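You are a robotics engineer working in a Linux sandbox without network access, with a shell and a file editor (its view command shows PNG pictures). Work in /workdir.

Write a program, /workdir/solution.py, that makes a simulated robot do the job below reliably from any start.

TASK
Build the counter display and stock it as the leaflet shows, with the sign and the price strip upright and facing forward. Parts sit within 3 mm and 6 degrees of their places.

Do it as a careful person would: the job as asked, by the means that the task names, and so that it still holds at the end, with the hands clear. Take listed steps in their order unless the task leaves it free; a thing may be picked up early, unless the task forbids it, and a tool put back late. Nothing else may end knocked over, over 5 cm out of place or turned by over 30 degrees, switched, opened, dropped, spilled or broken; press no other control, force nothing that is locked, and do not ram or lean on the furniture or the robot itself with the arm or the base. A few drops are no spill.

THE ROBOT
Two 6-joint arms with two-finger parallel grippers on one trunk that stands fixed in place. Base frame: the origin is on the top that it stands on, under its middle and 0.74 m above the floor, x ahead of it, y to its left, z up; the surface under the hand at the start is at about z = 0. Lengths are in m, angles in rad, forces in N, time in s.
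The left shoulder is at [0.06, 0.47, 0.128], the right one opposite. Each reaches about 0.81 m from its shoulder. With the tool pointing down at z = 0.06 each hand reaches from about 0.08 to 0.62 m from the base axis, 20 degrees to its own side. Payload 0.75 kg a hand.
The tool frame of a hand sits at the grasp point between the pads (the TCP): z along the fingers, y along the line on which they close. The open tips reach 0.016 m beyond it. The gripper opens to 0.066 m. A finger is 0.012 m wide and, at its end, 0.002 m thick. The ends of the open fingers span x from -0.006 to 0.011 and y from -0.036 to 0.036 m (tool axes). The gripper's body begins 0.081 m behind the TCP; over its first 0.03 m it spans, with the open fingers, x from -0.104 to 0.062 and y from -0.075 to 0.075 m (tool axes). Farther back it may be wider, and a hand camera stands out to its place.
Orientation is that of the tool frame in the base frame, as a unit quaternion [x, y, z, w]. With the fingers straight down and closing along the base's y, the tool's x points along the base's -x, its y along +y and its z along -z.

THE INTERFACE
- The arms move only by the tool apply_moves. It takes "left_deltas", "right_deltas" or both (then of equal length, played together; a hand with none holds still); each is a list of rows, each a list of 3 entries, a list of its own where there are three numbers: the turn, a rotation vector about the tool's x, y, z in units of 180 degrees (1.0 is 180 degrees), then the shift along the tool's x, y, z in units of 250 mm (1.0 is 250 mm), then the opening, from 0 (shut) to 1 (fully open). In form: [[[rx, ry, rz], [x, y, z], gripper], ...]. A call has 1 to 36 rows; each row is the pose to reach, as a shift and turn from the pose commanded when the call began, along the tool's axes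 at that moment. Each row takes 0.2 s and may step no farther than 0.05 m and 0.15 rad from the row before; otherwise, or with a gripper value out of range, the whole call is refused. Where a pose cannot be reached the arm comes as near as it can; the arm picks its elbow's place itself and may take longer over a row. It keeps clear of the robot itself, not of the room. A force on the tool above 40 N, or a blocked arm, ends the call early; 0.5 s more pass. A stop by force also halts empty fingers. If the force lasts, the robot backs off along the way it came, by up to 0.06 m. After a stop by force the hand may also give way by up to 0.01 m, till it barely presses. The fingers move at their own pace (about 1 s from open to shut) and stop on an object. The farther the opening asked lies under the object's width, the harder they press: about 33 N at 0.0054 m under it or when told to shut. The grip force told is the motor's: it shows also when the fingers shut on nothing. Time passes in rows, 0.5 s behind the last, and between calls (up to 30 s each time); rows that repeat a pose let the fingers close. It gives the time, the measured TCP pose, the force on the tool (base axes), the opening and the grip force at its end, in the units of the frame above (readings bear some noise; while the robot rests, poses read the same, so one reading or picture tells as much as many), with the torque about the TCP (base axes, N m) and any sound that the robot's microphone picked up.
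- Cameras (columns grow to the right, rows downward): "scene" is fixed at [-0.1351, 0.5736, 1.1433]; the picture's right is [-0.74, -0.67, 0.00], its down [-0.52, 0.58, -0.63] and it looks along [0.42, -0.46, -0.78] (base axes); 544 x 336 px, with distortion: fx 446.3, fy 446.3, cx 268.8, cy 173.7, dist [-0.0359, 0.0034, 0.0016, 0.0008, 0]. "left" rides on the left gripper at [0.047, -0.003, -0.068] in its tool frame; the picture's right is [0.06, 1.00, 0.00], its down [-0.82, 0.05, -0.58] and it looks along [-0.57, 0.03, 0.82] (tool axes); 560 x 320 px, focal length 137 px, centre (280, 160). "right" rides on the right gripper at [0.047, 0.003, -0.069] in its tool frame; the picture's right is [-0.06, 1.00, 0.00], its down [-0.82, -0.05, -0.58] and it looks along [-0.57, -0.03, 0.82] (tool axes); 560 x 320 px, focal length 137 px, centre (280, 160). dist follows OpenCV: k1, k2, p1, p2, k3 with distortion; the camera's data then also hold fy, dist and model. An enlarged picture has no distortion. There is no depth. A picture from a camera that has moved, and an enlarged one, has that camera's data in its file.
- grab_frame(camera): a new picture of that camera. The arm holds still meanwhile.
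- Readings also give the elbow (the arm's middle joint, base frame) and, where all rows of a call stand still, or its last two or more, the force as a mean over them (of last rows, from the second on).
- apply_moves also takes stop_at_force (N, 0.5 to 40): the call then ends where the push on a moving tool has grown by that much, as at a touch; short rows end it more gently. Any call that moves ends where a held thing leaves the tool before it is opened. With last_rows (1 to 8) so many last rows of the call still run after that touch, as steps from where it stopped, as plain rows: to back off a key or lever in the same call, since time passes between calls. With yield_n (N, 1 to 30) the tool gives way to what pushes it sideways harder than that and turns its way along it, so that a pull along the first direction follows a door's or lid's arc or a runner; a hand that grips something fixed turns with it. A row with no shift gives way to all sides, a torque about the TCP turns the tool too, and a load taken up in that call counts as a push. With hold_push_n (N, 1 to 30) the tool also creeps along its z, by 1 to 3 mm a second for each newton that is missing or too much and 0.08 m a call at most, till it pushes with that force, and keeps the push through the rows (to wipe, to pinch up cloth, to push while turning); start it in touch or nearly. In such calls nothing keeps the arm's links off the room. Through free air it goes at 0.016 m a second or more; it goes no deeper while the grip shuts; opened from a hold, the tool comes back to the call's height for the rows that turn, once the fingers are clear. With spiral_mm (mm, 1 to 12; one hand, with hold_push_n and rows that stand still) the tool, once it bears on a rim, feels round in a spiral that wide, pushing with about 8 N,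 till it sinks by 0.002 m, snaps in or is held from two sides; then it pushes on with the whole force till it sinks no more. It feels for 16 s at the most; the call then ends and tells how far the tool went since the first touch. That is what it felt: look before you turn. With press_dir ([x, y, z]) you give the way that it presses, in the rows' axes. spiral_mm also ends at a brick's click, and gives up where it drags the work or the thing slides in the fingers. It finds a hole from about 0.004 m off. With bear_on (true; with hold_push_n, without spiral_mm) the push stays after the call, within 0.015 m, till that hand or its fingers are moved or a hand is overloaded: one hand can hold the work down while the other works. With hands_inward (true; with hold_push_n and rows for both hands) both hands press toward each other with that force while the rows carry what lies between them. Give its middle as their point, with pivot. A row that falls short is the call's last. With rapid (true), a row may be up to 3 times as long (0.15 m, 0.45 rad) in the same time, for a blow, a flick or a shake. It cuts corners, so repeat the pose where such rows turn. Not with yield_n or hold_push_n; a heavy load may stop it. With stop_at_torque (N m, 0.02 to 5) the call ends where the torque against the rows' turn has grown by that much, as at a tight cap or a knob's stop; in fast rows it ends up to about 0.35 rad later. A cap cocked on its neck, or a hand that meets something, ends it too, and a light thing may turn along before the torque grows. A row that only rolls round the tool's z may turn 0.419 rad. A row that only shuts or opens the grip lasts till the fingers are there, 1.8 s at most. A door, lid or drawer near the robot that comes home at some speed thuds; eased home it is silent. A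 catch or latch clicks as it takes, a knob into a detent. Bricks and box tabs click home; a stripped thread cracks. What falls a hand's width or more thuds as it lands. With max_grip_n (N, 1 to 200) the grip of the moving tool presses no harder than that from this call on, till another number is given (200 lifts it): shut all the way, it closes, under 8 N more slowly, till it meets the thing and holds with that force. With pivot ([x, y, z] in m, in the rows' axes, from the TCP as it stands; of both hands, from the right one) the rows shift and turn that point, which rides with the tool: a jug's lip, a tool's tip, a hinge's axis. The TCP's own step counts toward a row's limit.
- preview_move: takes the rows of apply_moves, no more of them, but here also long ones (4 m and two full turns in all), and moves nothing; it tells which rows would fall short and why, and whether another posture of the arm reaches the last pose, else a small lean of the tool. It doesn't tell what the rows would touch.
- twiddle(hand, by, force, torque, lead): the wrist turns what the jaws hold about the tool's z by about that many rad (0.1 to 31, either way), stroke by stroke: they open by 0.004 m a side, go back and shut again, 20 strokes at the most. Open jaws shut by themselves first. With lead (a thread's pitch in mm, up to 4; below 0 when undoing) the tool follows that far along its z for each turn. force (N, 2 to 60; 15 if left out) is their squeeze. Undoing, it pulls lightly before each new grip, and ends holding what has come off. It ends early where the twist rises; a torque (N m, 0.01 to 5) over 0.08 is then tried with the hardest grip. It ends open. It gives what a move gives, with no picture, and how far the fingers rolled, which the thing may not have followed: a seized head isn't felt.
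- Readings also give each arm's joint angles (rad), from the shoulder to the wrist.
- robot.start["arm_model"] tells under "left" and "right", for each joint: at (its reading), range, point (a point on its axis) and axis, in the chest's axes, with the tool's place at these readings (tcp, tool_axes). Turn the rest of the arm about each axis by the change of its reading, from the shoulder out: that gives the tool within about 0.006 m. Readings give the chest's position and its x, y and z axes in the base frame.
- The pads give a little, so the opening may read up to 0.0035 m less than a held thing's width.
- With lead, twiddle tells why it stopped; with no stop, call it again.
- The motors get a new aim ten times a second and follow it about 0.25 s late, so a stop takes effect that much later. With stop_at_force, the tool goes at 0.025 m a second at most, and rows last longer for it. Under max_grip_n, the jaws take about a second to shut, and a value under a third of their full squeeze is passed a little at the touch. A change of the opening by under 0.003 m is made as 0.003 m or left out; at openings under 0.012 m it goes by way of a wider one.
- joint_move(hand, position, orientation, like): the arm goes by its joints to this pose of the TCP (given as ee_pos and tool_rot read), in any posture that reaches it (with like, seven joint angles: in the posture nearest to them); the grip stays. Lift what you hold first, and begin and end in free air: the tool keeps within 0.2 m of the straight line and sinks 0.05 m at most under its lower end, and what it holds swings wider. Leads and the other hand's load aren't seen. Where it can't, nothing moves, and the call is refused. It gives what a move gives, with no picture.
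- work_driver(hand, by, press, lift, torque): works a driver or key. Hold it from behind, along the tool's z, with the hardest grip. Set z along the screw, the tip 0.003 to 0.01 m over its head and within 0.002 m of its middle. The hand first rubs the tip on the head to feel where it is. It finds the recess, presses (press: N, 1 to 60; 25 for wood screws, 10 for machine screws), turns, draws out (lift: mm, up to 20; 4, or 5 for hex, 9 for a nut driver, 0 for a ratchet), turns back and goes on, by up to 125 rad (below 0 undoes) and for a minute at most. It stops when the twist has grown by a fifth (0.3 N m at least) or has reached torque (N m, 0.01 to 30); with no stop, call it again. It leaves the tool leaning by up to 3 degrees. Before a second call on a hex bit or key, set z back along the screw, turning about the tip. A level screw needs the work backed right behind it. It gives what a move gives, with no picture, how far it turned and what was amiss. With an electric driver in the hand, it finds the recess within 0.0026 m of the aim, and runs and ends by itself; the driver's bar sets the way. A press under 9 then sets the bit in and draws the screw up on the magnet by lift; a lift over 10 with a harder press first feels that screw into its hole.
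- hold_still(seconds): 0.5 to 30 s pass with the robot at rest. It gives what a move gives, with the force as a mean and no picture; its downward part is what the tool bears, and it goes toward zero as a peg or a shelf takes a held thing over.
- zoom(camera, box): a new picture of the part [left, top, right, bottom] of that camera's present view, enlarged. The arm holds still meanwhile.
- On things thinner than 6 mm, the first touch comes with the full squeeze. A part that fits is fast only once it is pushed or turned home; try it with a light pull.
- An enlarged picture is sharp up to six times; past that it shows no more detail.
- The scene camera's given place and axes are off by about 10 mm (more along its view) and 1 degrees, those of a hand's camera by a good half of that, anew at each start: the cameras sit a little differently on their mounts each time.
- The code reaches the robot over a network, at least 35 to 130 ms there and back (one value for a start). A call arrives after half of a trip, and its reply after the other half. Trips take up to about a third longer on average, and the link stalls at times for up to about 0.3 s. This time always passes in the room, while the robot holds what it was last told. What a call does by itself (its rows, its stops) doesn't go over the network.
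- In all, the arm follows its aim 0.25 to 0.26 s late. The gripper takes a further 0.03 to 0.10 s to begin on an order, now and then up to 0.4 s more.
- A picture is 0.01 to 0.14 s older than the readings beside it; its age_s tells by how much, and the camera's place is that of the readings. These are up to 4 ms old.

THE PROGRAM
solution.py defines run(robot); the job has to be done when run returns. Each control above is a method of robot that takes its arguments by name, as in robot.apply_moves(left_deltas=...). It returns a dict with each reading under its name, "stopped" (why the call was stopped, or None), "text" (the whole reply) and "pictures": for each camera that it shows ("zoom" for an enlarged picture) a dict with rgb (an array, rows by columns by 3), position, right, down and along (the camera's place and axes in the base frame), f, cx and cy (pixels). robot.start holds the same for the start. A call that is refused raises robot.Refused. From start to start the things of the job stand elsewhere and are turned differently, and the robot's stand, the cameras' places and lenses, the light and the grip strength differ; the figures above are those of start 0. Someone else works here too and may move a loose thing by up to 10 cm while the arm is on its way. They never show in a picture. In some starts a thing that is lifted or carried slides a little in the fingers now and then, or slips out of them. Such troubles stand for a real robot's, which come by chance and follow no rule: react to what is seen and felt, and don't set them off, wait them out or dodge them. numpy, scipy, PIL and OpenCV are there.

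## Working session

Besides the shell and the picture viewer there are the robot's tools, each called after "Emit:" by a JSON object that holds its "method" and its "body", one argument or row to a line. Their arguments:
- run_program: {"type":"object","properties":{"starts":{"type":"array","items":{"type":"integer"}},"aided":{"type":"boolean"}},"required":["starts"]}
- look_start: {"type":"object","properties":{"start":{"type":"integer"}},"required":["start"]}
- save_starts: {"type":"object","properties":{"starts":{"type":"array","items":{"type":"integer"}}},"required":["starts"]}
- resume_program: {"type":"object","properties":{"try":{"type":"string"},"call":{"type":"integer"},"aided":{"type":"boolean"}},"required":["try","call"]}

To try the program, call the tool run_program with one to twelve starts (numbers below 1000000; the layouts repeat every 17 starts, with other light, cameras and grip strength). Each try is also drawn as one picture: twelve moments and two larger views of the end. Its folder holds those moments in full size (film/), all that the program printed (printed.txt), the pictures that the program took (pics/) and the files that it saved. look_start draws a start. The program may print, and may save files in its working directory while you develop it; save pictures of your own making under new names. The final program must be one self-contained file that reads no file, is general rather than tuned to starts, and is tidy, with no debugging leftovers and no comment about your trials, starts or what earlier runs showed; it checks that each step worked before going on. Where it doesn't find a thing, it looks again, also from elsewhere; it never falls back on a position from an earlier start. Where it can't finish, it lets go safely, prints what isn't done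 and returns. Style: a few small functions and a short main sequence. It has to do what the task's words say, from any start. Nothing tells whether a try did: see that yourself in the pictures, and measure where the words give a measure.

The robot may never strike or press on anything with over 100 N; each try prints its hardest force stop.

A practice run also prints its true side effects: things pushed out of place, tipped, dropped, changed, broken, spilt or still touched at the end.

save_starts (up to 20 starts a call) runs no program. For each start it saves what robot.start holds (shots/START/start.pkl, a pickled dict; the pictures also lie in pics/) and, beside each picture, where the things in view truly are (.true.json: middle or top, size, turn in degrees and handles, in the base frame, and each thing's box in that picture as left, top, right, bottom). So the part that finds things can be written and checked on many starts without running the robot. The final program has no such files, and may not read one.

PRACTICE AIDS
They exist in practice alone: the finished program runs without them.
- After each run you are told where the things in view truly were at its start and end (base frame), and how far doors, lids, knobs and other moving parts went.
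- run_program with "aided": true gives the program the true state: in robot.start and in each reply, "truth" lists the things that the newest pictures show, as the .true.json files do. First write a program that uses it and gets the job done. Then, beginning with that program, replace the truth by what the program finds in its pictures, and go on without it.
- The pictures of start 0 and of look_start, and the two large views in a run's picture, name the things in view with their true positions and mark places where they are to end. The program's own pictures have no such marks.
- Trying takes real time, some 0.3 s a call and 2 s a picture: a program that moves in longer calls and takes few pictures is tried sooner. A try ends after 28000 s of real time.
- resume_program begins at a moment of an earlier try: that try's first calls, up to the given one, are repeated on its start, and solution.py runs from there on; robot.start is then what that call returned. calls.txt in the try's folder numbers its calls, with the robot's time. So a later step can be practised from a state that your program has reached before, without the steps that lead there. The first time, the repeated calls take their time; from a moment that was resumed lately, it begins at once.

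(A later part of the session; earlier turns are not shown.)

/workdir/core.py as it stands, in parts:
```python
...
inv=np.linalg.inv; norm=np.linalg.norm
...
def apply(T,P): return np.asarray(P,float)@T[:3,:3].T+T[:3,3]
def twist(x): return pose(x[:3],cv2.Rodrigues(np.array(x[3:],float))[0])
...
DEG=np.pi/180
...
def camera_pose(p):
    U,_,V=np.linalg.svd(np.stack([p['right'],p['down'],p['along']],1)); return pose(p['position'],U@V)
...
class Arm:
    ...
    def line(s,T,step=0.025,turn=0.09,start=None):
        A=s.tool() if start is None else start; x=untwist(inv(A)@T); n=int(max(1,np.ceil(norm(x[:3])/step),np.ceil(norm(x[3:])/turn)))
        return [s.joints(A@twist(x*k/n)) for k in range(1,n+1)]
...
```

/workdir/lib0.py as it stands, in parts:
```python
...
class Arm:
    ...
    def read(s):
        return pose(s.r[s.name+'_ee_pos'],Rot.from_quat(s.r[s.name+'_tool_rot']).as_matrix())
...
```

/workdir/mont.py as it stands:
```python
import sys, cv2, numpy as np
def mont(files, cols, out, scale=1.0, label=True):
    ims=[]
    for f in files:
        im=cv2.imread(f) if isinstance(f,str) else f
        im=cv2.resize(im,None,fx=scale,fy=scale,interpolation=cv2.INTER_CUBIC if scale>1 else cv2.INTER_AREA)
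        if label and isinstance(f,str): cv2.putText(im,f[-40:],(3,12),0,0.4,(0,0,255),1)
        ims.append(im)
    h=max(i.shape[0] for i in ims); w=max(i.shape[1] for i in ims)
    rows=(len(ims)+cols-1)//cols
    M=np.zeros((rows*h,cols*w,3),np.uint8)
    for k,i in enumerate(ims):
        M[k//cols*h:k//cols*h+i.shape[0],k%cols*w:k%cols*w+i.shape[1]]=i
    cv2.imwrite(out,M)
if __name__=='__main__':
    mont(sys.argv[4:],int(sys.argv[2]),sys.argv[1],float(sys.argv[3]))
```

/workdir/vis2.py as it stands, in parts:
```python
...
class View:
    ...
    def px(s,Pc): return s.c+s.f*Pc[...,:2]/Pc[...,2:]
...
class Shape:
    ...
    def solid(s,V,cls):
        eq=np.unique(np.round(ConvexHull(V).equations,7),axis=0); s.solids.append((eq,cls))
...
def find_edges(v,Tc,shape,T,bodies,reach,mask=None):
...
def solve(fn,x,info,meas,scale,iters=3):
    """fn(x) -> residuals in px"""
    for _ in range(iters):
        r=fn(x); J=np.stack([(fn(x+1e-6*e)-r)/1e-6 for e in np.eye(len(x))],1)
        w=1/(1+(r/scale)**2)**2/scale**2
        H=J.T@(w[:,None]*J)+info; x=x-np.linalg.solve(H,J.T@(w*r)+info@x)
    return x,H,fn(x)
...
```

View /workdir/tmp/a.png

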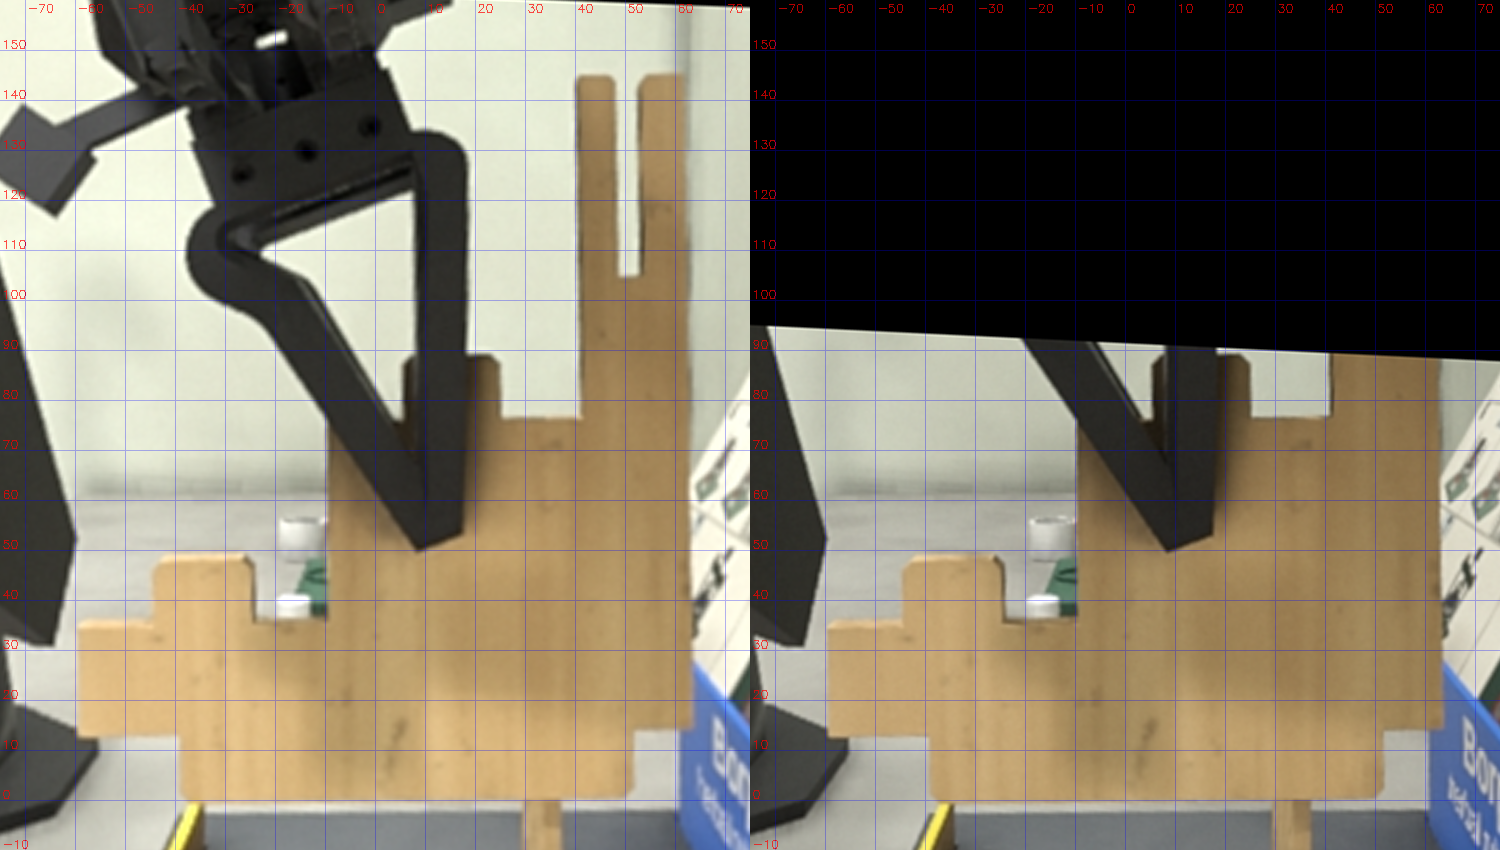

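View /workdir/tmp/b.png

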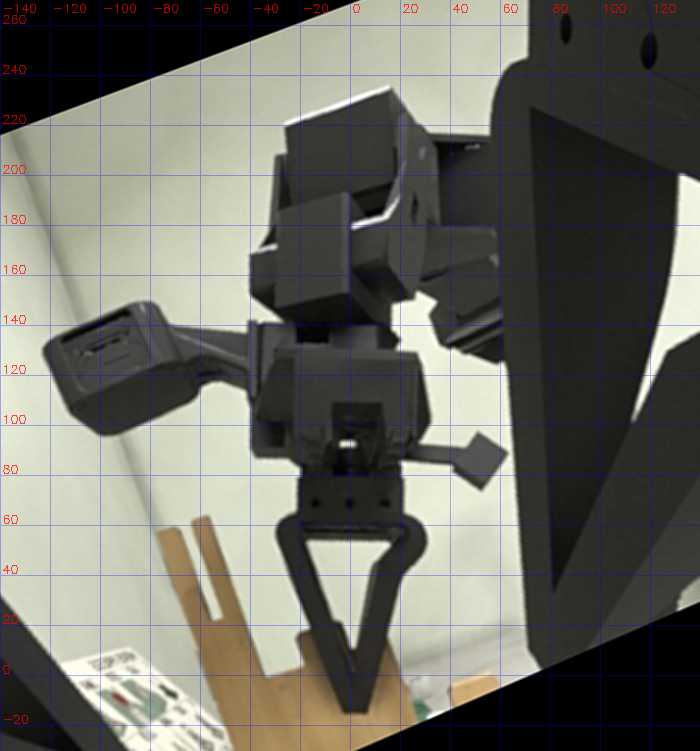

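```bash
cd /workdir
cat > an3.py <<'E'
exec(open('core.py').read()+open('vis2.py').read())
np.set_printoptions(precision=2,suppress=True,linewidth=200)
class F: pass
f=F(); f.start=pickle.load(open('shots/13/start.pkl','rb'))
he={'right':np.r_[np.array([1.2,1.3,-13.9])*1e-3,np.array([.4,.2,.3])*DEG],'left':np.r_[np.array([4.9,-2.7,11.5])*1e-3,np.array([.1,0,.2])*DEG]}
M={n:Arm(f,n).mount@twist(he[n]) for n in he}
V=[]; white=None
for e in pickle.load(open('runs/007_start13/log.pkl','rb')):
    if e['kind']=='move': w=e['r']['right_grip_width']
    elif w>0.01:
        v=View(e['pic'],None if e['box'] is None else white); white=v.white; V.append(('right',v,w))
L=[e for e in pickle.load(open('runs/008_start13/log.pkl','rb')) if e['kind']=='pic']
for i in (0,2,4,7,8,10,12,14,15,21,23,25): V.append((L[i]['arm'],View(L[i]['pic'],L[i]['white']),L[i]['width']))
def fingers(g,w):
    S=Shape()
    for sg in (1,-1):
        a,b,t0,c,d,i1,t1,i0=g
        P=np.array([[a,i0,.016],[b,i0,.016],[b,i0+t0,.016],[a,i0+t0,.016],[c,i1,-.015],[d,i1,-.015],[d,i1+t1,-.015],[c,i1+t1,-.015]]); P[:,1]=(P[:,1]+w/2)*sg
        S.solid(np.vstack([P,P[4:]+0.5*(P[4:]-P[:4])]),'finger')
        for k in range(4):
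            for A,B,n in ((P[k],P[k+4],16),(P[k],P[(k+1)%4],6)): S.line(A,B,norm(A-B)/n)
    return S
g0=np.array([-.003,.007,.002,-.015,.016,.001,.008,0]); x=np.zeros(20); sd=np.array([.003]*8+([.0007]*3+[.004]*3)*2)
for reach in (5,4,3,2,1.5,1):
    obs=[]
    cam=lambda x,n:M[n]@twist(x[8:14] if n=='right' else x[14:])
    for n,v,w in V:
        S=fingers(g0+x[:8],w); obs.append(find_edges(v,cam(x,n),S,np.eye(4),[(S,np.eye(4))],reach*v.f/137))
    def fn(x):
        cache={}
        return np.concatenate([((v.px(apply(inv(cam(x,n)),cache.setdefault(w,fingers(g0+x[:8],w)).P[o[0]]))-o[1])*o[2]).sum(1)*137/v.f for (n,v,w),o in zip(V,obs)])
    x,H,r=solve(fn,x,np.diag(1/sd**2),None,reach/3,2)
    print(reach,len(r),sum(o[3] for o in obs),np.median(abs(r)).round(2),(g0+x[:8])*1000,x[8:]*1000)
ims=[]
for k in (1,5,10,13):
    n,v,w=V[k]; S=fingers(g0+x[:8],w); im=np.ascontiguousarray(v.rgb[...,::-1].astype(np.uint8))
    for p in v.px(apply(inv(cam(x,n)),S.P)): cv2.circle(im,(int(p[0]),int(p[1])),1,(0,0,255),-1)
    ims.append(im)
cv2.imwrite('tmp/a.png',np.vstack([np.hstack(ims[:2]),np.hstack(ims[2:])]))
E
python3 an3.py
```

```text
5 1403 1740 0.14 [ -2.15   7.61   1.59 -13.32  14.8    3.32   9.72   0.34] [-0.5  -0.29  0.14  1.43  0.17 -8.04 -0.36  0.27  0.09 -1.25  0.76 -4.79]
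4 1443 1736 0.13 [ -2.21   7.69   1.63 -13.03  14.38   3.22  11.07   0.27] [-0.63 -0.43  0.26  0.98  0.81 -9.49 -0.49  0.25  0.21 -0.34  1.55 -5.59]
3 1434 1735 0.12 [ -2.13   7.76   1.65 -13.07  14.28   3.23  11.45   0.23] [-0.73 -0.52  0.36  0.9   1.55 -9.91 -0.57  0.19  0.32  0.1   2.31 -5.93]
2 1426 1735 0.12 [ -2.03   7.87   1.66 -13.13  14.21   3.25  11.8    0.17] [ -0.83  -0.65   0.5    0.71   2.41 -10.16  -0.66   0.12   0.46   0.77   3.26  -6.13]
1.5 1423 1735 0.11 [ -1.97   7.93   1.66 -13.18  14.17   3.26  11.99   0.13] [ -0.9   -0.73   0.59   0.55   2.96 -10.31  -0.71   0.08   0.55   1.19   3.75  -6.15]
1 1414 1733 0.11 [ -1.93   7.98   1.62 -13.23  14.14   3.28  12.15   0.1 ] [ -0.95  -0.81   0.64   0.08   3.34 -10.43  -0.76   0.07   0.63   1.72   4.24  -6.13]
```

View /workdir/tmp/a.png

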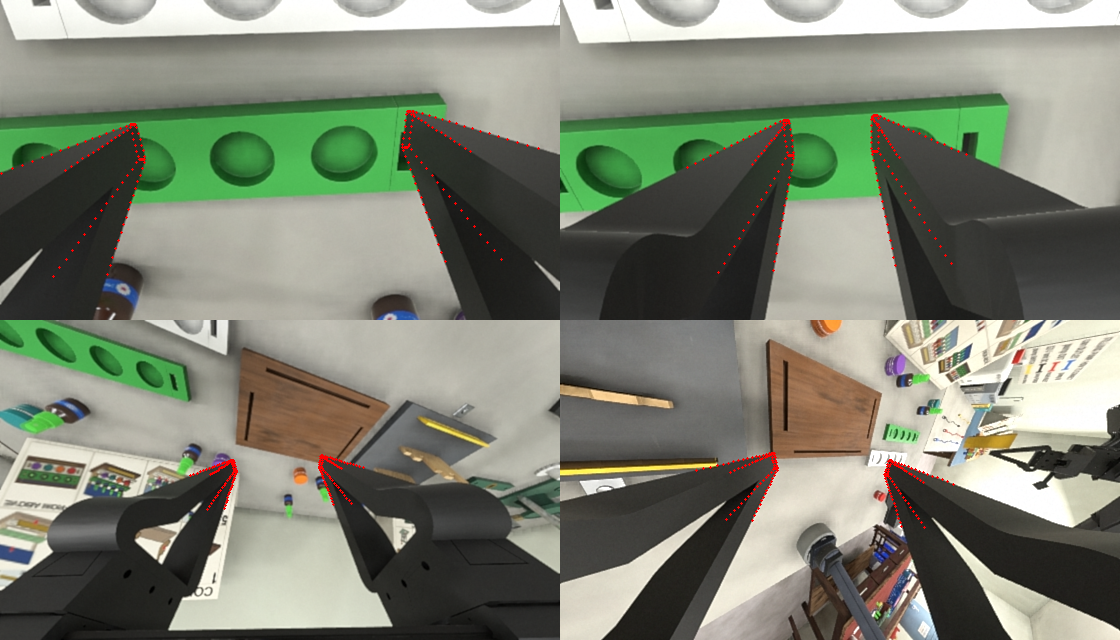

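```bash
cd /workdir
python3 - <<'E'
exec(open('core.py').read()+open('vis2.py').read())
import json
from mont import mont
ims=[]
for s in range(17):
    d=pickle.load(open(f'shots/{s}/start.pkl','rb'))
    T=[t for t in json.load(open(f'shots/{s}/pics/000_scene.true.json'))['things'] if t['name']=='display leaflet']
    c=np.array(T[0]['centre']) if T else np.array([0.64,-0.38,0.133]); p=d['pictures']['scene']
    u,v=np.meshgrid(np.linspace(0,0.25,250),np.linspace(0.16,-0.02,180))
    X=np.stack([c[0]-0.085+v*0.5,c[1]-u,v*0.866],-1); Pc=apply(inv(camera_pose(p)),X); uv=([p['cx'],p['cy']]+p['f']*Pc[...,:2]/Pc[...,2:]).astype(np.float32)
    im=cv2.remap(p['rgb'],uv[...,0],uv[...,1],cv2.INTER_CUBIC)[...,::-1]; ims.append(np.clip(im*1.3,0,255).astype(np.uint8))
mont(ims,6,'tmp/a.png',1)
E
```

```text
(no output)
```

View /workdir/tmp/a.png

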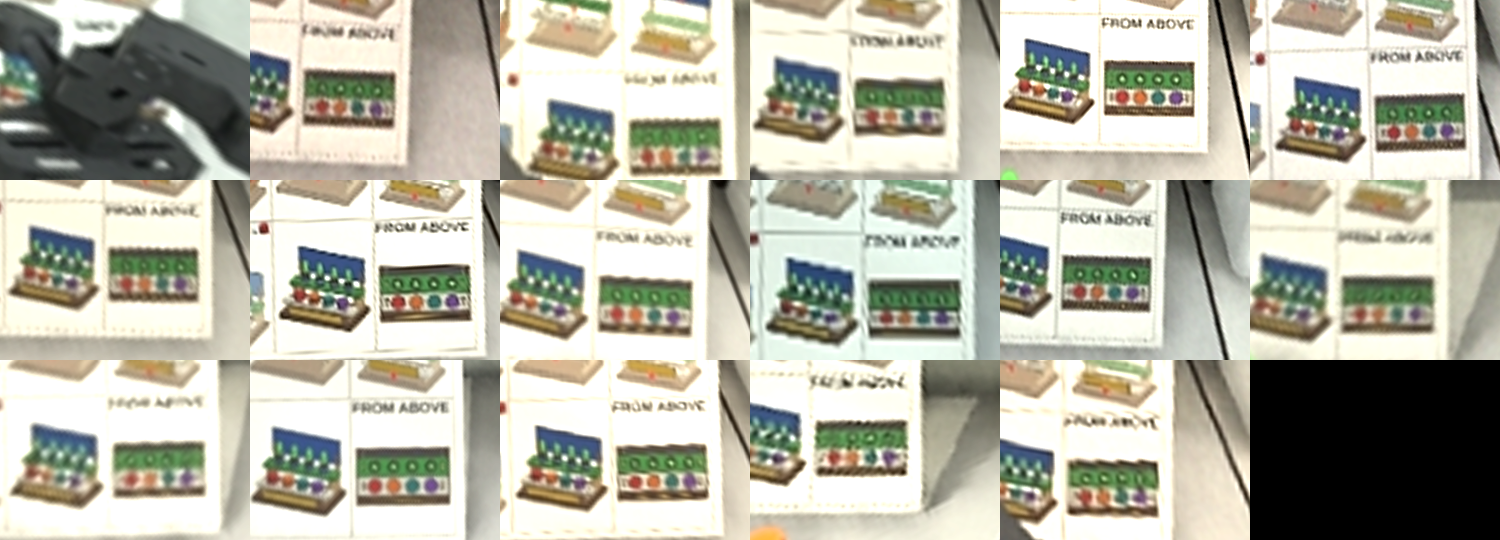

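```bash
cd /workdir && ls -la && wc -l *.py
```

```text
total 112
drwxr-xr-x  7 agent agent  4096 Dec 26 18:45 .
drwxr-xr-x 22 root  root   4096 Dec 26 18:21 ..
-rw-r--r--  1 agent agent   933 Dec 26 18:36 an1.py
-rw-r--r--  1 agent agent  1920 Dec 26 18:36 an2.py
-rw-r--r--  1 agent agent  2284 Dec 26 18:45 an3.py
-rw-r--r--  1 agent agent  6350 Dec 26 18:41 core.py
-rw-r--r--  1 agent agent   592 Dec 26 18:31 dry.py
-rw-r--r--  1 agent agent  2007 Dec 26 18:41 exp.py
-rw-r--r--  1 agent agent  4188 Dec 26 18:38 lib0.py
-rw-r--r--  1 agent agent   752 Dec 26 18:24 mont.py
drwxr-xr-x  2 agent agent  4096 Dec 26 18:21 pics
-rw-r--r--  1 agent agent   910 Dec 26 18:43 rect.py
drwxr-xr-x 10 agent agent  4096 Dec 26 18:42 runs
drwxr-xr-x 19 agent agent  4096 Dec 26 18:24 shots
-rw-r--r--  1 agent agent   520 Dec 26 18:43 showlog.py
-rw-r--r--  1 agent agent 14335 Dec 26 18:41 solution.py
drwxr-xr-x  3 agent agent  4096 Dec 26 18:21 start0
drwxr-xr-x  2 agent agent  4096 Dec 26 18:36 tmp
-rw-r--r--  1 agent agent  6397 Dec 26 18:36 vis.py
-rw-r--r--  1 agent agent  5978 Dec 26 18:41 vis2.py
   16 an1.py
   35 an2.py
   39 an3.py
  109 core.py
   11 dry.py
   28 exp.py
   73 lib0.py
   16 mont.py
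   12 rect.py
    9 showlog.py
  235 solution.py
  107 vis.py
   98 vis2.py
  788 total
```

```bash
cd /workdir && cat core.py
```

```text
import pickle
import numpy as np, cv2
from scipy.optimize import least_squares
from scipy.spatial import ConvexHull
from scipy.spatial.transform import Rotation as Rot
inv=np.linalg.inv; norm=np.linalg.norm
LOG=[]
def save(): pickle.dump(LOG,open('log.pkl','wb'))
def pose(p=(0,0,0),R=np.eye(3)):
    T=np.eye(4); T[:3,:3]=R; T[:3,3]=p; return T
def apply(T,P): return np.asarray(P,float)@T[:3,:3].T+T[:3,3]
def twist(x): return pose(x[:3],cv2.Rodrigues(np.array(x[3:],float))[0])
def untwist(T): return np.r_[T[:3,3],Rot.from_matrix(T[:3,:3]).as_rotvec()]
def rx(a): c,s=np.cos(a),np.sin(a); return np.array([[1,0,0],[0,c,-s],[0,s,c]])
def ry(a): c,s=np.cos(a),np.sin(a); return np.array([[c,0,s],[0,1,0],[-s,0,c]])
def rz(a): c,s=np.cos(a),np.sin(a); return np.array([[c,-s,0],[s,c,0],[0,0,1]])
DEG=np.pi/180
def lean(az,tilt,roll=0): return rz(az*DEG)@ry(np.pi-tilt*DEG)@rz(roll*DEG)
def shifted(T,d): return pose(d)@T
def camera_pose(p):
    U,_,V=np.linalg.svd(np.stack([p['right'],p['down'],p['along']],1)); return pose(p['position'],U@V)
UPPER=np.array([0.05955,0,0.3]); FORE=0.3; HAND=0.1997
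class Arm:
    def __init__(s,robot,name):
        s.robot,s.name=robot,name; s.sign=1 if name=='right' else -1
        m=robot.start['arm_model'][name]; s.shoulder=np.array(m['point'][1])+[0,0,0.128]
        s.q=np.delete(m['at'],2); s.mount=inv(s.fk(s.q))@camera_pose(robot.start['pictures'][name])
        s.set_errors(np.zeros(18)); s.grip=1.0; s.views=[]
        s.lag=np.array([[-1,-2,-3,-2,0,-2],[1,30,9,2,4,2]])*1e-3; s.take(robot.start); s.aim=s.q.copy()
    def set_errors(s,x): s.err=x; s.offsets=x[:6]; s.base=twist(x[6:12]); s.eye=s.mount@twist(x[12:])
    def fk(s,q):
        A=rz(s.sign*q[0]); B=A@ry(q[1]+q[2]); R=B@rz(s.sign*q[3])@ry(q[4])@rz(s.sign*q[5])
        return pose(s.shoulder+A@ry(q[1])@UPPER+FORE*B[:,2]+HAND*R[:,2],R)
    def ik(s,T):
        w=T[:3,3]-HAND*T[:3,2]-s.shoulder; a=np.arctan2(w[1],w[0]); l=norm(UPPER); o=np.arctan2(UPPER[0],UPPER[2])
        c=(w@w-l*l-FORE**2)/(2*l*FORE)
        if abs(c)>1: return None
        e=np.arccos(c); q2=np.arctan2(np.hypot(w[0],w[1]),w[2])-np.arctan2(FORE*np.sin(e),l+FORE*np.cos(e))-o
        M=(rz(a)@ry(q2+e+o)).T@T[:3,:3]
        return np.array([s.sign*a,q2,e+o,s.sign*np.arctan2(M[1,2],M[0,2]),np.arccos(np.clip(M[2,2],-1,1)),s.sign*np.arctan2(M[2,1],-M[2,0])])
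    def refine(s,q,T,sd):
        gap=lambda q:untwist(inv(T)@s.fk(q))/sd
        r=gap(q); J=np.stack([(gap(q+1e-6*e)-r)/1e-6 for e in np.eye(6)],1)
        return q-np.linalg.solve(J.T@J+np.eye(6)/5e-4**2,J.T@r)
    def take(s,r):
        s.reply=r; n=s.name; T=pose(r[n+'_ee_pos'],Rot.from_quat(r[n+'_tool_rot']).as_matrix())
        s.q=s.refine(np.delete(r[n+'_joint angles'],2),T,np.array([1e-4]*3+[1e-3]*3)); s.width=r[n+'_grip_width']
    def tool(s,q=None): return s.base@s.fk((s.q if q is None else q)+s.offsets)
    def joints(s,T):
        q=s.ik(inv(s.base)@T); return None if q is None else q-s.offsets
    def sync(s):
        T=s.fk(s.aim)
        s.take(s.robot.joint_move(hand=s.name,position=T[:3,3].tolist(),orientation=Rot.from_matrix(T[:3,:3]).as_quat().tolist(),like=np.insert(s.aim,2,0).tolist()))
    def rows(s,aims):
        A=inv(s.fk(s.aim)); out=[]
        for q in aims:
            x=untwist(A@s.fk(q)); out.append([(x[3:]/np.pi).tolist(),(x[:3]/0.25).tolist(),float(s.grip)])
        return out
    def send(s,aims,**kw):
        for k in range(0,len(aims),36):
            part=aims[k:k+36]; r=s.robot.apply_moves(**{s.name+'_deltas':s.rows(part)},**kw); s.take(r); s.aim=part[-1].copy()
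            LOG.append(dict(kind='move',arm=s.name,aim=s.aim.copy(),q=s.q.copy(),r={k:v for k,v in r.items() if k not in('pictures','text')}))
            if r['stopped'] or 'out of reach' in r['text']:
                print('STOP',r['stopped'],[v for k,v in r.items() if 'reach' in k]); s.aim=s.q-s.lag.mean(0); return False
        return True
    def follow(s,path,hold=0,**kw):
        aims=[]; at=s.q.copy(); aim=s.aim.copy(); way=np.zeros(6); run=np.zeros(6)
        for q in path:
            d=q-at; go=np.abs(d)>6e-4; sg=np.sign(d)
            run=np.where(go,np.where(sg==way,run,0)+np.abs(d),run); way=np.where(go,sg,way)
            aim=np.where(go,q-np.where(d>0,s.lag[0],s.lag[1]),aim); at=np.where(go,q,at); aims.append(aim)
        ok=s.send(aims+aims[-1:]*hold,**kw); s.way,s.run=way,run
        return ok
    def learn(s):
        e=s.q-s.aim
        for j in np.flatnonzero(s.run>0.008):
            k=int(s.way[j]<0); s.lag[k,j]+=(0.7 if j in (1,2) else 0.2)*(e[j]-s.lag[k,j])
    def line(s,T,step=0.025,turn=0.09,start=None):
        A=s.tool() if start is None else start; x=untwist(inv(A)@T); n=int(max(1,np.ceil(norm(x[:3])/step),np.ceil(norm(x[3:])/turn)))
        return [s.joints(A@twist(x*k/n)) for k in range(1,n+1)]
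    def swing(s,q,step=0.03,turn=0.1):
        n=1
        while True:
            path=[s.q+(q-s.q)*k/n for k in range(n+1)]; Ts=[s.fk(p) for p in path]; xs=[untwist(inv(a)@b) for a,b in zip(Ts,Ts[1:])]
            if all(norm(x[:3])<step and norm(x[3:])<turn for x in xs): return path[1:]
            n+=1+n//6
    def go(s,T,**kw):
        ok=s.follow(s.line(T,**kw),hold=1)
        if ok: s.learn()
        return ok
    def fly(s,T):
        ok=s.follow(s.swing(s.joints(T)),hold=1)
        if ok: s.learn()
        return ok
    def jaws(s,g,**kw): s.grip=g; s.send([s.aim],**kw)
    def look(s,X=None,k=1,tag=''):
        if X is None: p=s.robot.grab_frame(camera=s.name)['pictures'][s.name]
        else:
            P=apply(inv(s.tool()@s.eye),X); u,v=np.clip([280,160]+137.3*P[:2]/P[2],[280/k,160/k],[560-280/k,320-160/k])
            p=s.robot.zoom(camera=s.name,box=[u-280/k,v-160/k,u+280/k,v+160/k])['pictures']['zoom']
        v=View(p,None if X is None else s.white); s.white=v.white
        v.q=s.refine(s.q,v.T@inv(s.mount),np.array([1e-4]*3+[2e-4]*3)); v.T=s.tool(v.q)@s.eye
        LOG.append(dict(kind='pic',arm=s.name,tag=tag,pic=p,q=v.q,T=v.T,white=v.white,tool=s.tool(v.q),eye=s.eye,width=s.width))
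        return v
    def calibrate(s):
        sd=np.array([.03]*6+[.008]*3+[.01]*3+[.007,.007,.012]+[.01]*3)
        def res(x):
            s.set_errors(x); return np.concatenate([x/sd]+[W@untwist(inv(s.tool(q)@s.eye)@T) for q,T,W in s.views])
        x=least_squares(res,s.err,x_scale=sd).x; return res(x)[18:]
```

```bash
cd /workdir && cat vis2.py && cat exp.py && cat showlog.py && cat an3.py
```

```text
COL={ # centre (log r/g, log b/g), spread, brightness range
 'plinth':((0.29,-0.24),(0.07,0.08),(-1.35,0.0)),
 'wood':((0.165,-0.29),(0.06,0.10),(-1.4,0.35)),
 'blue':((-0.5,0.58),(0.35,0.25),(-1.8,0.2)),
 'yellow':((0.1,-0.75),(0.12,0.35),(-1.4,0.4)),
 'white':((0,0.04),(0.08,0.08),(0.08,1)),
 'green':((-0.72,-0.58),(0.25,0.22),(-1.7,0.2)),
}
class View:
    def __init__(s,p,white=None):
        s.rgb=p['rgb'].astype(np.float32); s.f=p['f']; s.c=np.array([p['cx'],p['cy']])
        U,_,V=np.linalg.svd(np.stack([p['right'],p['down'],p['along']],1)); s.T=pose(p['position'],U@V)
        l=np.log(cv2.GaussianBlur(s.rgb,(0,0),0.6)+4); f=np.stack([l[...,0]-l[...,1],l[...,2]-l[...,1],l.mean(-1)],-1)
        if white is None:
            reg=f[:130]; m=(np.hypot(reg[...,0],reg[...,1])<0.25); m&=reg[...,2]>np.percentile(reg[...,2][m],50); white=np.median(reg[m],0)
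        s.white=white; s.feat=(f-white).astype(np.float32); s.cache={}
    def member(s,c):
        if c not in s.cache:
            f=s.feat; sig=lambda x:1/(1+np.exp(-np.clip(x,-30,30)))
            if c=='dark': m=sig((-1.15-f[...,2])/0.12)
            elif c=='finger': m=sig((-0.85-f[...,2])/0.1)*sig((0.2-np.hypot(f[...,0],f[...,1]))/0.03)
            else:
                mu,sd,(lo,hi)=COL[c]
                d=((f[...,0]-mu[0])/sd[0])**2+((f[...,1]-mu[1])/sd[1])**2
                m=1/(1+(d/2)**2)*sig((f[...,2]-lo)/0.08)*sig((hi-f[...,2])/0.04)
            s.cache[c]=m.astype(np.float32)
        return s.cache[c]
    def px(s,Pc): return s.c+s.f*Pc[...,:2]/Pc[...,2:]
    def ray(s,uv): return np.concatenate([(uv-s.c)/s.f,np.ones(uv.shape[:-1]+(1,))],-1)
def sample(im,uv):
    uv=(uv-0.5).astype(np.float32); return cv2.remap(im,uv[...,0],uv[...,1],cv2.INTER_LINEAR,borderMode=cv2.BORDER_REPLICATE)
class Shape:
    def __init__(s): s.solids=[]; s.P=np.zeros((0,3)); s.D=np.zeros((0,3))
    def line(s,a,b,gap=0.004):
        a,b=np.array(a,float),np.array(b,float); L=np.linalg.norm(b-a); n=max(2,int(round(L/gap)))
        s.P=np.vstack([s.P,a+(b-a)*((np.arange(n)+0.5)/n)[:,None]]); s.D=np.vstack([s.D,np.tile((b-a)/L,(n,1))])
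    def solid(s,V,cls):
        eq=np.unique(np.round(ConvexHull(V).equations,7),axis=0); s.solids.append((eq,cls))
    def box(s,lo,hi,cls,gap=0.004,decal=False):
        V=np.array([[x,y,z] for x in (lo[0],hi[0]) for y in (lo[1],hi[1]) for z in (lo[2],hi[2])]); s.solid(V,cls)
        for i in range(8):
            for b in (1,2,4):
                if not i&b and not (decal and (b==1 or not i&1)): s.line(V[i],V[i|b],gap)
def cast(bodies,Tc,rays):
    """nearest solid along each ray: its depth and its colour class"""
    best=np.full(len(rays),np.inf); cls=np.full(len(rays),'',object)
    for shape,T in bodies:
        A=inv(T)@Tc; o=A[:3,3]; d=rays@A[:3,:3].T
        for eq,c in shape.solids:
            den=d@eq[:,:3].T; num=-(eq[:,:3]@o+eq[:,3]); t=num/np.where(np.abs(den)<1e-12,1e-12,den)
            t0=np.where(den<0,t,0).max(1); t1=np.where(den>=0,t,np.inf).min(1)
            hit=(t0<t1)&(t0<best)&(t0>0); best[hit]=t0[hit]; cls[hit]=c
    return best,cls
def find_edges(v,Tc,shape,T,bodies,reach,mask=None):
    A=inv(Tc)@T; Pc=apply(A,shape.P); ok=Pc[:,2]>0.02; h,w=v.rgb.shape[:2]
    uv=v.px(np.where(ok[:,None],Pc,1)); ok&=(uv>3).all(1)&(uv<[w-3,h-3]).all(1)
    idx=np.flatnonzero(ok); Pc=Pc[idx]; uv=uv[idx]
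    if not len(idx): return idx,uv,uv,0
    t=v.px(Pc+1e-4*shape.D[idx]@A[:3,:3].T)-uv; tl=np.linalg.norm(t,axis=1); t/=tl[:,None]+1e-12; n=np.stack([-t[:,1],t[:,0]],1)
    z,c=cast(bodies,Tc,v.ray(np.vstack([uv-0.05*n,uv+0.05*n,uv-1.5*n,uv+1.5*n]))); z=z.reshape(4,-1); c=c.reshape(4,-1)
    ok=(np.minimum(z[0],z[1])>Pc[:,2]-0.001)&(c[0]!=c[1])&(c[0]==c[2])&(c[1]==c[3])&(tl>0.25e-4*v.f/Pc[:,2])
    if mask is not None: ok&=sample(mask,uv[None])[0]<0.5
    idx,uv,n,t,ca,cb=idx[ok],uv[ok],n[ok],t[ok],c[0][ok],c[1][ok]
    if not len(idx): return idx,uv,n,0
    ss=np.arange(-reach-3,reach+3.01,0.5); G=uv[:,None]+ss[None,:,None]*n[:,None]
    prof=sum(sample(v.rgb,G+k*t[:,None]) for k in (-1,0,1))/3
    g=np.zeros(prof.shape[:2]); g[:,2:-2]=np.linalg.norm(prof[:,3:-1]+prof[:,4:]-prof[:,1:-3]-prof[:,:-4],axis=-1)/2
    step=np.zeros_like(g); cnt=np.zeros(len(g))
    for cl,sg in ((ca,1),(cb,-1)):
        for name in set(cl)-{''}:
            r=cl==name; m=sample(v.member(name),G[r]); m=np.maximum(m[:,1:],m[:,:-1])*0+ (m[:,1:]+m[:,:-1])/2
            step[r,5:-5]+=sg*(m[:,:-9]-m[:,9:]); cnt[r]+=1
    step/=np.maximum(cnt,1)[:,None]
    peak=np.zeros_like(g,bool); peak[:,1:-1]=(g[:,1:-1]>=g[:,:-2])&(g[:,1:-1]>g[:,2:])&(g[:,1:-1]>5)
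    score=peak*(step>0.25)*step*np.sqrt(g)*np.exp(-0.5*(ss/(0.7*reach))**2)*(np.abs(ss)<=reach)
    k=score.argmax(1); r=np.arange(len(k)); good=score[r,k]>0; k=np.clip(k,1,len(ss)-2)
    a,b,c=g[r,k-1],g[r,k],g[r,k+1]; off=ss[k]+0.25*(a-c)/np.minimum(a-2*b+c,-1e-6)
    hit=uv+off[:,None]*n
    if mask is not None: good&=sample(mask,hit[None])[0]<0.5
    return idx[good],hit[good],n[good],len(idx)
def solve(fn,x,info,meas,scale,iters=3):
    """fn(x) -> residuals in px"""
    for _ in range(iters):
        r=fn(x); J=np.stack([(fn(x+1e-6*e)-r)/1e-6 for e in np.eye(len(x))],1)
        w=1/(1+(r/scale)**2)**2/scale**2
        H=J.T@(w[:,None]*J)+info; x=x-np.linalg.solve(H,J.T@(w*r)+info@x)
    return x,H,fn(x)
PLINTH=Shape()
PLINTH.box((-.076,-.125,0),(.076,.125,.02),'plinth')
for y in (-.105,.105): PLINTH.box((-.0306,y-.0036,.019),(.0606,y+.0036,.02005),'dark',0.003,True)
PLINTH.box((-.0666,-.091,.019),(-.0614,.091,.02005),'dark',0.004,True)
def pnp(v,Tp,shape=PLINTH,T0=None,sched=(30,20,12,6,3,3,2)):
    T0=v.T if T0 is None else T0; x=np.zeros(6); info=np.diag(1/np.array([.02]*3+[.1]*3)**2)
    for reach in sched:
        idx,hit,n,tot=find_edges(v,T0@twist(x),shape,Tp,[(shape,Tp)],reach)
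        fn=lambda x:((v.px(apply(inv(T0@twist(x))@Tp,shape.P[idx]))-hit)*n).sum(1)
        x,H,r=solve(fn,x,info,None,max(reach/3,0.6))
    return T0@twist(x),r,tot,inv(H),hit
def thing(robot,name): return [np.array(t['centre']) for t in robot.start['truth'] if t['name']==name]
def calib(A,Tp):
    sg=A.sign
    for az,tilt,roll,d in ((0,0,0,.3),(50,5,-70,.3),(45,25,-150,.27),(70,40,-100,.24),(20,15,0,.25),(40,30,90,.27),(0,10,70,.3)):
        R=lean(az*sg,tilt,roll*sg); ray=R@[-0.2,0,1]; ray/=norm(ray)
        p=Tp[:3,3]-ray*d-R@A.mount[:3,3]; p[2]=max(p[2],0.2); p[1]-=0.05*sg
        q=A.joints(pose(p,R))
        while q is None or q[2]<0.6: p[1]-=0.02*sg; q=A.joints(pose(p,R))
        if not A.fly(pose(p,R)): A.sync()
        v=A.look(tag='cal'); T,r,tot,C,hit=pnp(v,Tp,sched=(30,20,12,6,3,3,2) if len(A.views)<3 else (12,6,3,2))
        good=(np.abs(r)<0.7).sum(); e=untwist(inv(v.T)@T)
        print(A.name,good,tot,(e[:3]*1000).round(1),(e[3:]/DEG).round(1))
        if good>0.55*tot:
            A.views.append((v.q,T,np.linalg.cholesky(inv(C+np.diag([4e-4]*3+[2e-3]*3)**2)).T)); A.calibrate()
    print((A.err[:6]/DEG).round(1),(A.err[6:]*1000).round(1))
def run(robot):
    L=Arm(robot,'left'); R=Arm(robot,'right'); L.sync(); R.sync()
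    P=thing(robot,'display plinth')[0]; Tp=pose(P*[1,1,0])
    L.fly(pose([0.3,0.4,0.25],lean(0,0))); calib(R,Tp); R.fly(pose([0.3,-0.35,0.25],lean(0,0))); calib(L,Tp)
    S=min(thing(robot,'stepped side'),key=lambda c:c[0])
    G=pose(S+[0,0.008,-0.005],lean(90,20))
    L.fly(G@pose([0,0,-0.13])); L.jaws(0.5); L.look(tag='pre'); L.go(G@pose([0,0,-0.03])); L.look(tag='pre'); L.go(G); L.look(tag='pre')
    L.jaws(0); print('width',L.width,untwist(inv(G)@L.tool()).round(4)); L.look(tag='held'); L.go(shifted(G,[0,0,0.14])); L.look(tag='held')
    H=pose([0.33,0.1,0.2],lean(0,20)); L.fly(H); L.look(tag='held')
    for p,Rr in (([0.33,-0.06,0.22],lean(90,50)),([0.25,-0.08,0.24],lean(70,55))):
        R.fly(pose(p,Rr)); R.look(tag='obs'); R.look(H[:3,3],3,tag='obs'); R.look(H[:3,3]+[0,0,.12],2,tag='obs'); R.look(H[:3,3]+[0,0,-0.05],4,tag='obs')
    LOG.append(dict(kind='end',L=L.tool(),lerr=L.err,rerr=R.err))
    save()
import sys,pickle,glob,cv2,numpy as np
from mont import mont
run=sys.argv[1]; run=sorted(glob.glob('runs/*'))[-1] if run=='last' else glob.glob('runs/'+run+'*')[0]
L=[e for e in pickle.load(open(run+'/log.pkl','rb')) if e['kind']=='pic']
tags=sys.argv[2].split(','); ims=[]
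for i,e in enumerate(L):
    if e['tag'] in tags or str(i) in tags:
        im=e['pic']['rgb'][...,::-1].copy(); cv2.putText(im,f"{i} {e['tag']}",(3,14),0,0.5,(0,0,255),1); ims.append(im)
mont(ims,int(sys.argv[3]),'tmp/a.png',float(sys.argv[4]))
exec(open('core.py').read()+open('vis2.py').read())
np.set_printoptions(precision=2,suppress=True,linewidth=200)
class F: pass
f=F(); f.start=pickle.load(open('shots/13/start.pkl','rb'))
he={'right':np.r_[np.array([1.2,1.3,-13.9])*1e-3,np.array([.4,.2,.3])*DEG],'left':np.r_[np.array([4.9,-2.7,11.5])*1e-3,np.array([.1,0,.2])*DEG]}
M={n:Arm(f,n).mount@twist(he[n]) for n in he}
V=[]; white=None
for e in pickle.load(open('runs/007_start13/log.pkl','rb')):
    if e['kind']=='move': w=e['r']['right_grip_width']
    elif w>0.01:
        v=View(e['pic'],None if e['box'] is None else white); white=v.white; V.append(('right',v,w))
L=[e for e in pickle.load(open('runs/008_start13/log.pkl','rb')) if e['kind']=='pic']
for i in (0,2,4,7,8,10,12,14,15,21,23,25): V.append((L[i]['arm'],View(L[i]['pic'],L[i]['white']),L[i]['width']))
def fingers(g,w):
    S=Shape()
    for sg in (1,-1):
        a,b,t0,c,d,i1,t1,i0=g
        P=np.array([[a,i0,.016],[b,i0,.016],[b,i0+t0,.016],[a,i0+t0,.016],[c,i1,-.015],[d,i1,-.015],[d,i1+t1,-.015],[c,i1+t1,-.015]]); P[:,1]=(P[:,1]+w/2)*sg
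        S.solid(np.vstack([P,P[4:]+0.5*(P[4:]-P[:4])]),'finger')
        for k in range(4):
            for A,B,n in ((P[k],P[k+4],16),(P[k],P[(k+1)%4],6)): S.line(A,B,norm(A-B)/n)
    return S
g0=np.array([-.003,.007,.002,-.015,.016,.001,.008,0]); x=np.zeros(20); sd=np.array([.003]*8+([.0007]*3+[.004]*3)*2)
for reach in (5,4,3,2,1.5,1):
    obs=[]
    cam=lambda x,n:M[n]@twist(x[8:14] if n=='right' else x[14:])
    for n,v,w in V:
        S=fingers(g0+x[:8],w); obs.append(find_edges(v,cam(x,n),S,np.eye(4),[(S,np.eye(4))],reach*v.f/137))
    def fn(x):
        cache={}
        return np.concatenate([((v.px(apply(inv(cam(x,n)),cache.setdefault(w,fingers(g0+x[:8],w)).P[o[0]]))-o[1])*o[2]).sum(1)*137/v.f for (n,v,w),o in zip(V,obs)])
    x,H,r=solve(fn,x,np.diag(1/sd**2),None,reach/3,2)
    print(reach,len(r),sum(o[3] for o in obs),np.median(abs(r)).round(2),(g0+x[:8])*1000,x[8:]*1000)
ims=[]
for k in (1,5,10,13):
    n,v,w=V[k]; S=fingers(g0+x[:8],w); im=np.ascontiguousarray(v.rgb[...,::-1].astype(np.uint8))
    for p in v.px(apply(inv(cam(x,n)),S.P)): cv2.circle(im,(int(p[0]),int(p[1])),1,(0,0,255),-1)
    ims.append(im)
cv2.imwrite('tmp/a.png',np.vstack([np.hstack(ims[:2]),np.hstack(ims[2:])]))
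```

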